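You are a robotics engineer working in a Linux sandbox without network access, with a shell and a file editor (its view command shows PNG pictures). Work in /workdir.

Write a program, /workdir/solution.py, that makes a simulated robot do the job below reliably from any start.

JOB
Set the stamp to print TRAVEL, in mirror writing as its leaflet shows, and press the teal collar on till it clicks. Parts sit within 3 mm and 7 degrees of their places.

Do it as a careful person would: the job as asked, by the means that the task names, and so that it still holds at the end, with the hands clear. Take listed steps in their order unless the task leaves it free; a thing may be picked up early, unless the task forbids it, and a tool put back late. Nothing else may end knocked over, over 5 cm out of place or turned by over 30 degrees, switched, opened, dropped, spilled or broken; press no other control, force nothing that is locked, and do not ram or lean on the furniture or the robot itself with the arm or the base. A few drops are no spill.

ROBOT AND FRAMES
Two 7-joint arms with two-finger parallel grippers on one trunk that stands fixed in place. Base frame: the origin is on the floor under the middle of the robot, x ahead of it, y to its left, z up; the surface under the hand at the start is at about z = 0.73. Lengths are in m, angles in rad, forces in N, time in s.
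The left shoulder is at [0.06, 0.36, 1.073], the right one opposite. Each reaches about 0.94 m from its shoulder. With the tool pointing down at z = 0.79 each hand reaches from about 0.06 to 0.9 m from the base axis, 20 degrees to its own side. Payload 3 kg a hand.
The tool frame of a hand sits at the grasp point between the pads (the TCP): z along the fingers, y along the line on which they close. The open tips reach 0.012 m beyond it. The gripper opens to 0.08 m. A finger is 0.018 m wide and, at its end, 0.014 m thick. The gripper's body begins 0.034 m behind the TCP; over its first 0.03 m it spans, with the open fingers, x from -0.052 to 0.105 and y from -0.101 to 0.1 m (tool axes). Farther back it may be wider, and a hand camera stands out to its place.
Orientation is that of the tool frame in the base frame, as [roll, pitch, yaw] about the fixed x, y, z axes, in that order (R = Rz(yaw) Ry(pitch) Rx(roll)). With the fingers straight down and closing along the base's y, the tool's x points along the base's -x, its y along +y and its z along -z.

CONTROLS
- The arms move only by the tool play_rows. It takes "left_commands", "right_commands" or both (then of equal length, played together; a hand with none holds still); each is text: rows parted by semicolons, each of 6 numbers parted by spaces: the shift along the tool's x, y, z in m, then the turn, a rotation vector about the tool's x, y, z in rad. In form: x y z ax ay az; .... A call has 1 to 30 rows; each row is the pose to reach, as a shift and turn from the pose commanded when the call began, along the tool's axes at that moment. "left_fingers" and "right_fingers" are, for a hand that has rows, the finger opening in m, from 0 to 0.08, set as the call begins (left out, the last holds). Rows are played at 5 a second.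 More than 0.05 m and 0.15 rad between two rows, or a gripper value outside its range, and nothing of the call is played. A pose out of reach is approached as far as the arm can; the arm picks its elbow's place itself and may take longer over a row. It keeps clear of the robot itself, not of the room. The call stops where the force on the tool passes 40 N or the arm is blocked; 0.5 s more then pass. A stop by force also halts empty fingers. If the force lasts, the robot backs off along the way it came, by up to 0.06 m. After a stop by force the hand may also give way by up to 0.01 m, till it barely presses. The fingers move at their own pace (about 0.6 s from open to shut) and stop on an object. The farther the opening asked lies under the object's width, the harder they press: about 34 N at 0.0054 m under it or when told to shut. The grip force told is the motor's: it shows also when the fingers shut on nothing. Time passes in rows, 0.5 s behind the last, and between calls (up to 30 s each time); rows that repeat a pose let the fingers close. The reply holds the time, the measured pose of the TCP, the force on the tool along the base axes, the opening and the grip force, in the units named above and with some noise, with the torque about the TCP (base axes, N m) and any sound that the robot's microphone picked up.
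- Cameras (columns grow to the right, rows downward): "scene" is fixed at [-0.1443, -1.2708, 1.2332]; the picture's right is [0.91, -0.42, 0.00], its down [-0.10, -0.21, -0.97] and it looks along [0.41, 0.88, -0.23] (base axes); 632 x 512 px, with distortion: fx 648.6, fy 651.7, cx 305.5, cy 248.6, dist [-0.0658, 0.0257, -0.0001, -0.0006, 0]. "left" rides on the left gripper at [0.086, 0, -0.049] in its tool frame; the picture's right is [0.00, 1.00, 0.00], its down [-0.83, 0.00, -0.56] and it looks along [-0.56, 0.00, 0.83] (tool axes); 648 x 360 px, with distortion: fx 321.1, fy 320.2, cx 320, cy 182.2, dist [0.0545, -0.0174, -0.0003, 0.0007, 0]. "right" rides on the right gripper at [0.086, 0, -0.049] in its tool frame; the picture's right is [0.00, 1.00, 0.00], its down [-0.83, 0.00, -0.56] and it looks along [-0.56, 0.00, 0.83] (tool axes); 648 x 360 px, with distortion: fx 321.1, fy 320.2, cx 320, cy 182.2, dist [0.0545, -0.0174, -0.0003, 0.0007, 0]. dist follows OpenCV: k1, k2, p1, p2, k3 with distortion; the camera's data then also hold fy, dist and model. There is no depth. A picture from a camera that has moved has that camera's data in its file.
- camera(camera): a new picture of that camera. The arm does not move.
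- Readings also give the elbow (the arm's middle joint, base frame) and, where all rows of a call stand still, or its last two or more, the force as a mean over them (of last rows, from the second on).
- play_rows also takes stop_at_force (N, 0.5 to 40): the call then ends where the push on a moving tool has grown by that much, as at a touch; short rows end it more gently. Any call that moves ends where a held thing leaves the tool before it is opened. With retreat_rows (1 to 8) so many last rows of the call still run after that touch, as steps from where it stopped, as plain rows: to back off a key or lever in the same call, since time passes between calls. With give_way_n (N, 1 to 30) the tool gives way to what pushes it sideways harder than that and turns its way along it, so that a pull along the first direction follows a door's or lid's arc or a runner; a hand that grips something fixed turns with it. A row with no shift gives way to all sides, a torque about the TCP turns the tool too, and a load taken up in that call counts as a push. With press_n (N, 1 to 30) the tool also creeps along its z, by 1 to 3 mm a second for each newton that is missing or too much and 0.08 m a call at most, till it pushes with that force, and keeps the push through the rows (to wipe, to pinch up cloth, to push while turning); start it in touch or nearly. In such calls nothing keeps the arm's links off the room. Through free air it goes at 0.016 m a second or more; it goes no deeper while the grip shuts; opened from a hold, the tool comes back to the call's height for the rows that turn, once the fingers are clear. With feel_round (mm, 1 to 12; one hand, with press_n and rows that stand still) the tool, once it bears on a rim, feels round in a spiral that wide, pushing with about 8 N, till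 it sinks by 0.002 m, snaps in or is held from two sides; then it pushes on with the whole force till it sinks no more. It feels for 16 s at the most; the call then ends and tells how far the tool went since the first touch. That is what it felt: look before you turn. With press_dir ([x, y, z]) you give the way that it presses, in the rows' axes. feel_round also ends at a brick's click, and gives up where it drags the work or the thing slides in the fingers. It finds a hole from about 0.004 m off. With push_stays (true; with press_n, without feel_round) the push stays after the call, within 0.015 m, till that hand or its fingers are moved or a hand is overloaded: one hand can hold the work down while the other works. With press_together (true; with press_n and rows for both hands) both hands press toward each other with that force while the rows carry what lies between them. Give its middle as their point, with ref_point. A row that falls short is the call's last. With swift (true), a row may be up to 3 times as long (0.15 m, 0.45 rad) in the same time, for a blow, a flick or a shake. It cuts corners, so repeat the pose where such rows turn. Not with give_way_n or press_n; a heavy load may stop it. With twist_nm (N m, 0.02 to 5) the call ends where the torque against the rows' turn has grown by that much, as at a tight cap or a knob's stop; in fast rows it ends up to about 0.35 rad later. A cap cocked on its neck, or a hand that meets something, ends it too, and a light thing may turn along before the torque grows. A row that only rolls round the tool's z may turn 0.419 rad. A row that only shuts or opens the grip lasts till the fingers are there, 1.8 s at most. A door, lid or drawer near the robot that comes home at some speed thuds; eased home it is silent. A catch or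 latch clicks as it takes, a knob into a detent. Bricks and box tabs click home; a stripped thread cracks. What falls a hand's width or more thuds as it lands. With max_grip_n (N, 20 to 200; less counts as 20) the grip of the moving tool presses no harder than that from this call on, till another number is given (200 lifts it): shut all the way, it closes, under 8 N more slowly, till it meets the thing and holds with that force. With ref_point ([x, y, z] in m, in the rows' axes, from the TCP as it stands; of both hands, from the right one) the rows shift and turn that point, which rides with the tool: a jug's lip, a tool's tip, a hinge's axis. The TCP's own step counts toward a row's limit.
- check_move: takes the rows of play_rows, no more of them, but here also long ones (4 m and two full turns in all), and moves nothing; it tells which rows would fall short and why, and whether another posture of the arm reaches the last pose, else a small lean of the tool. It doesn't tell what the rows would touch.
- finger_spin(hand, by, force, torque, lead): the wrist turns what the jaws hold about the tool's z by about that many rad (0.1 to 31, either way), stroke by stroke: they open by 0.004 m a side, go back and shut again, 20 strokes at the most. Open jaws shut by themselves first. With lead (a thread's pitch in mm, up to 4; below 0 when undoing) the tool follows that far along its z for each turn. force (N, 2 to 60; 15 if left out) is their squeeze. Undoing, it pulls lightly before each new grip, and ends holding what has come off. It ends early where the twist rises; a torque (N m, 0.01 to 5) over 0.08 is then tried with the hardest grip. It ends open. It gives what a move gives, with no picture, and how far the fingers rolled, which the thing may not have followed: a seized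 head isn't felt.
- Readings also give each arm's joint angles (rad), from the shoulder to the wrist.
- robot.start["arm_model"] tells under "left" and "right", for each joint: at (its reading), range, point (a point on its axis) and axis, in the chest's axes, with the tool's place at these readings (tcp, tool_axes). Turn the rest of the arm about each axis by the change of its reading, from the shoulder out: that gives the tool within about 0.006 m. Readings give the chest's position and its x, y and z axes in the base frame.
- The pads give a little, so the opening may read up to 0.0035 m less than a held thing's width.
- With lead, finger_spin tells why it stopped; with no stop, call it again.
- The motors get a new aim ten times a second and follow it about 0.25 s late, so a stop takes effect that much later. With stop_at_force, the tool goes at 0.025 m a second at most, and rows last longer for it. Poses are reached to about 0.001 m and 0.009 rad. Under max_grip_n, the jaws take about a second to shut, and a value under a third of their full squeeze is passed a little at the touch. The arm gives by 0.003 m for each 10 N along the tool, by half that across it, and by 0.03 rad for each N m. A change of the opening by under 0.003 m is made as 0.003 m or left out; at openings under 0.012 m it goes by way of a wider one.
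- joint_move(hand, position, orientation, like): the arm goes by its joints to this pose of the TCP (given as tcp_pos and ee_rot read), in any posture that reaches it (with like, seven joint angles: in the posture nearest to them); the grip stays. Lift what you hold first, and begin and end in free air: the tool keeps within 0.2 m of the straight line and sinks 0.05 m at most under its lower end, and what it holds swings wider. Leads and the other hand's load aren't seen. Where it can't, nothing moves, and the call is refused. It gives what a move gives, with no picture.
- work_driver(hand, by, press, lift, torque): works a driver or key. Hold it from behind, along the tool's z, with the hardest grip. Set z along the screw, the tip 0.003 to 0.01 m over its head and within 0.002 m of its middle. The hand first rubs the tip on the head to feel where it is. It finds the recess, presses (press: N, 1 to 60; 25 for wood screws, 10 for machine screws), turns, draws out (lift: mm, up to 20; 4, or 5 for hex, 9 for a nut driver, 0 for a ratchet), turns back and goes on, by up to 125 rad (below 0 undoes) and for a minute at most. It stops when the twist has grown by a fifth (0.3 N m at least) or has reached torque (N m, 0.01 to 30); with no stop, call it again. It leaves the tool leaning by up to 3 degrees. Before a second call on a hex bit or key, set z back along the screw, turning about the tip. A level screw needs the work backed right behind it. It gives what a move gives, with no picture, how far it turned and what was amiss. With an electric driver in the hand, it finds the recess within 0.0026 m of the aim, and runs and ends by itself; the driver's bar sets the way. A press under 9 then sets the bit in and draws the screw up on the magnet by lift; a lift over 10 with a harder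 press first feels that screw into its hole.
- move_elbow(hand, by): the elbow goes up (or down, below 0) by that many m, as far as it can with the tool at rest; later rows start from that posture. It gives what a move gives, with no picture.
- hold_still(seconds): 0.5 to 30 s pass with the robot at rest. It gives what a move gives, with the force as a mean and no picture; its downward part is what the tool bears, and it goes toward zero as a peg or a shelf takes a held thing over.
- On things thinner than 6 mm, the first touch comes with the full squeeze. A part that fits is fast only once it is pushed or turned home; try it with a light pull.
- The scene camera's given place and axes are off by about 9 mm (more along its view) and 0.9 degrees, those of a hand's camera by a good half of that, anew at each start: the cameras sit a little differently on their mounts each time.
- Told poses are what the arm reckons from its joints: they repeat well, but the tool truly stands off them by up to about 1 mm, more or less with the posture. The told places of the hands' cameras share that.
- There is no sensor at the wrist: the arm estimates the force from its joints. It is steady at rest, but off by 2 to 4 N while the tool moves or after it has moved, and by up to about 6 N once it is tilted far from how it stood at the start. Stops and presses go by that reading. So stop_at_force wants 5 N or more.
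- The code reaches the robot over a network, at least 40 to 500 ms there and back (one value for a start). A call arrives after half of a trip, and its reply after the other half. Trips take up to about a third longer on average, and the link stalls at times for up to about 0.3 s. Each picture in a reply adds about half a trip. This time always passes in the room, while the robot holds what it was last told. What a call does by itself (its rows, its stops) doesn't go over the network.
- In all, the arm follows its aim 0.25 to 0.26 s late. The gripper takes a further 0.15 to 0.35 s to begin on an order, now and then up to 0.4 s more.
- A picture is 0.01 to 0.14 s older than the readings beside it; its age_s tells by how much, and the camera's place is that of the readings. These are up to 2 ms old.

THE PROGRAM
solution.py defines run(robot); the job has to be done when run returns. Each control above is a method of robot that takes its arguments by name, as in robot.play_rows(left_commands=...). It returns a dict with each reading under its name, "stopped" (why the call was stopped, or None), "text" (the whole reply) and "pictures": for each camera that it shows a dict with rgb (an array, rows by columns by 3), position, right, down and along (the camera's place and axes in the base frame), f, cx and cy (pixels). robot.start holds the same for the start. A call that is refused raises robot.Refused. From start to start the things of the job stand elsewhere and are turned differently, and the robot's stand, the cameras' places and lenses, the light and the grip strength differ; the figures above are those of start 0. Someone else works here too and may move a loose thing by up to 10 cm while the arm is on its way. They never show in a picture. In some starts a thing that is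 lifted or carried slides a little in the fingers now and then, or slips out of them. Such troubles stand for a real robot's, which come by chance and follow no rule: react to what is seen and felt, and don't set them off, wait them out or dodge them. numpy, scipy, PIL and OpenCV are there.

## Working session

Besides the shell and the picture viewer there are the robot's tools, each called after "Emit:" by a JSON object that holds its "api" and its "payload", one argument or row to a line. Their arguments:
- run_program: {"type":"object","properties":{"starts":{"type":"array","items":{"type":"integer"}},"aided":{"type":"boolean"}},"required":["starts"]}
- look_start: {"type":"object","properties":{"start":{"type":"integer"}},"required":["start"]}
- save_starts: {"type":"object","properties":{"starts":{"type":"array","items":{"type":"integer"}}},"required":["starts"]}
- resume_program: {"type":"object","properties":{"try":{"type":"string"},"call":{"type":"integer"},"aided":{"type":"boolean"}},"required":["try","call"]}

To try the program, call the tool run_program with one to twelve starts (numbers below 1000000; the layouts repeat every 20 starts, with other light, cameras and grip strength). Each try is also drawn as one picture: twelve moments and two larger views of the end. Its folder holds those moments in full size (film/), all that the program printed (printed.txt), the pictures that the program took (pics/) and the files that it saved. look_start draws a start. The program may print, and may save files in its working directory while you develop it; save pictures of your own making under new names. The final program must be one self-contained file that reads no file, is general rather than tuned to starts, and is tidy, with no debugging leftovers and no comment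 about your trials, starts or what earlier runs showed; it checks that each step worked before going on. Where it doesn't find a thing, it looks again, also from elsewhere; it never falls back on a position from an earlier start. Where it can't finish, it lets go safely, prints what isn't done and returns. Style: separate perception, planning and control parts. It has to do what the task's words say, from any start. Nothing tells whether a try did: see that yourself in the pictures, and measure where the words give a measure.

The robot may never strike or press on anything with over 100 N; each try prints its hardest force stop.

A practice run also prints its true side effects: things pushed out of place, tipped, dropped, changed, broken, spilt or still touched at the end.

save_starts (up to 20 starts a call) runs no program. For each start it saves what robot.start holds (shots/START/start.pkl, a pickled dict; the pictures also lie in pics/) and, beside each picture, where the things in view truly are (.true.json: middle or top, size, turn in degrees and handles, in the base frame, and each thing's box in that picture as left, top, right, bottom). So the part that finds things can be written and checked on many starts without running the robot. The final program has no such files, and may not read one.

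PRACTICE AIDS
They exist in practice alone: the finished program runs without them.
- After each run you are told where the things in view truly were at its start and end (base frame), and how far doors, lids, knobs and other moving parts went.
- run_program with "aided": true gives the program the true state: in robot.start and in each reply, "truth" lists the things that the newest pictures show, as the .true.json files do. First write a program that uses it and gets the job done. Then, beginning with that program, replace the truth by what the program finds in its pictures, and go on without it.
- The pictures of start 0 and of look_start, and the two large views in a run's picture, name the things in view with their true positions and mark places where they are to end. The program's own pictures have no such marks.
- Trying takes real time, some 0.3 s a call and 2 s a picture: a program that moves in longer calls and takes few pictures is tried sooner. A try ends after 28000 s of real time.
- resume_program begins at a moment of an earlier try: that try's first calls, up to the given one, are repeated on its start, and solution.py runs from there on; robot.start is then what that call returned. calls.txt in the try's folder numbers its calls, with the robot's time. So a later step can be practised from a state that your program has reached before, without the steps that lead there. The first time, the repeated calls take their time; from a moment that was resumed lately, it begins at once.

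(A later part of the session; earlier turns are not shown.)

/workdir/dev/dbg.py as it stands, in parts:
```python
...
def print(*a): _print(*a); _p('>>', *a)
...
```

```bash
cd /workdir && python3 - <<'E'
import glob,cv2,numpy as np
ims=[]
for d in sorted(glob.glob('runs/024_start*'))+sorted(glob.glob('runs/025_start*')):
    f=sorted(glob.glob(d+'/pics/*.png'),key=lambda p:int(p.split('/')[-1].split('_')[0]))[-1]
    im=cv2.imread(f)[20:350,200:450].copy()
    cv2.putText(im,d.split('start')[1],(5,20),0,0.6,(0,255,255),2); ims.append(im)
cv2.imwrite('tmp/last.png',np.vstack([np.hstack(ims[i:i+5]) for i in range(0,20,5)]))
D={1020:"379 302 78 370 261 78 374 277 78 377 293 78 381 310 78 385 327 78 388 344 78 379 302 -102",
2021:"361 8 69 346 -32 69 352 -17 69 358 -1 69 364 16 69 370 32 69 376 47 69 361 8 -111",
3022:"509 192 44 478 163 43 490 174 43 502 185 43 515 198 43 528 210 43 540 221 43 509 192 -137",
4023:"508 -35 156 547 -52 157 532 -45 157 516 -39 156 500 -31 156 484 -24 156 469 -18 156 508 -35 -23",
5024:"503 173 4 461 171 4 476 172 4 493 173 4 511 174 4 528 175 4 545 176 4 503 173 -176",
6025:"466 109 -64 485 72 116 478 86 116 470 101 116 462 117 116 455 132 116 447 147 116 466 109 -64",
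7026:"471 124 -53 497 90 127 487 104 127 477 117 127 466 131 127 456 145 127 446 158 127 471 124 127",
8027:"438 46 -130 411 13 50 421 26 50 432 39 50 443 53 50 454 66 50 465 78 50 438 46 50",
9028:"462 134 -60 484 98 121 476 111 120 467 126 120 458 142 120 449 156 120 441 171 120 462 134 -60",
10029:"412 -262 -100 404 -304 80 407 -288 80 410 -271 80 413 -254 80 416 -237 80 419 -220 80 412 -262 80",
11030:"454 -71 7 412 -77 7 428 -74 7 445 -72 7 463 -70 7 480 -68 7 496 -66 7 454 -71 -173",
22031:"476 126 -117 457 89 63 465 103 63 472 118 63 480 134 63 488 149 63 496 164 63 476 126 63",
33032:"611 252 95 615 210 95 613 226 95 612 242 95 610 260 95 609 277 95 608 294 95 611 252 95",
44033:"476 156 -94 473 114 86 475 130 86 476 147 86 477 165 86 478 182 86 480 199 86 476 156 86",
55034:"381 55 -171 341 49 9 356 51 9 372 53 9 390 56 9 407 59 9 423 61 9 381 55 9",
66035:"414 -85 -179 373 -86 1 388 -85 1 404 -85 1 422 -85 1 440 -85 1 456 -84 1 414 -85 1",
77036:"556 9 112 572 -30 112 566 -15 112 559 1 112 553 18 112 546 33 112 540 49 112 556 9 -68",
88037:"538 -97 -141 505 -123 39 517 -113 39 530 -102 39 544 -91 39 557 -80 39 570 -70 39 538 -97 -141",
99038:"469 32 97 474 -9 97 472 6 97 470 23 97 468 40 97 466 58 97 464 74 97 469 32 97",
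110039:"417 60 -14 458 50 166 442 54 167 426 58 167 408 62 166 391 67 166 375 70 166 417 60 166"}
X=np.array([-42.1,-25.5,-9,8.9,26.1,42.7,0]); W=[]
for k,v in D.items():
    a=np.array(v.split(),float).reshape(-1,3); h,p=a[0],a[1:]
    y=h[2]+(180 if abs((p[0,2]-h[2]+180)%360-180)>90 else 0); c,s=np.cos(np.radians(y)),np.sin(np.radians(y))
    d=p[:,:2]-h[:2]; W.append((np.hypot(d@[c,s]-X,d@[-s,c]).max(),abs((p[:,2]-y+90)%180-90).max()))
print('worst mm, deg',np.max(W,0))
E
cat runs/02[2-5]_start*/printed.txt | sed -E 's/the (T|R|A|V|E|L)\b/the BLOCK/' | sort | uniq -c; md5sum solution.py runs/025_start110039/solution.py
```

```text
worst mm, deg [1.74548636 1.        ]
      5 Again, as the BLOCK does not stand as it seemed to.
      5 Again, as the BLOCK has slid in the fingers.
     14 Again, as the BLOCK slipped out of the fingers.
      1 Again, as the collar has slid in the fingers.
      2 Again, as the collar slipped out of the fingers.
      8 Again, as the fingers did not find the BLOCK.
      4 Again, as the holder was not where it had been.
     40 The stamp is set to TRAVEL and its collar has clicked.
e1c1421813b55f03534101f13f50f577  solution.py
e1c1421813b55f03534101f13f50f577  runs/025_start110039/solution.py
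```

View /workdir/tmp/last.png

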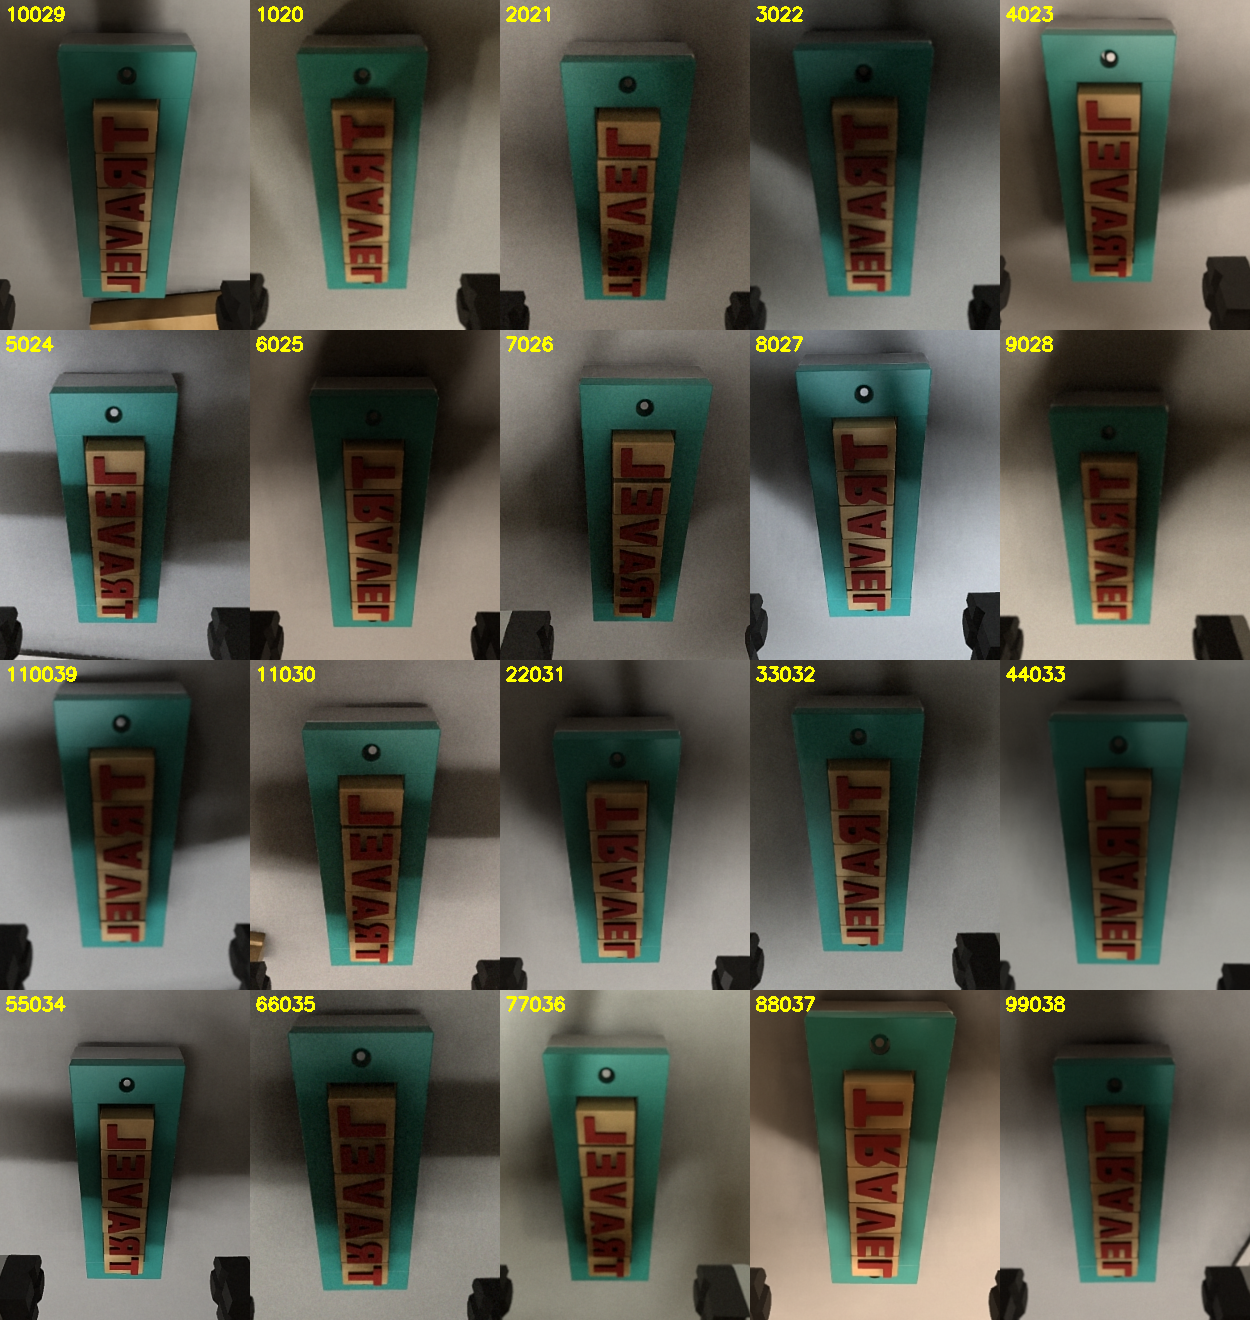

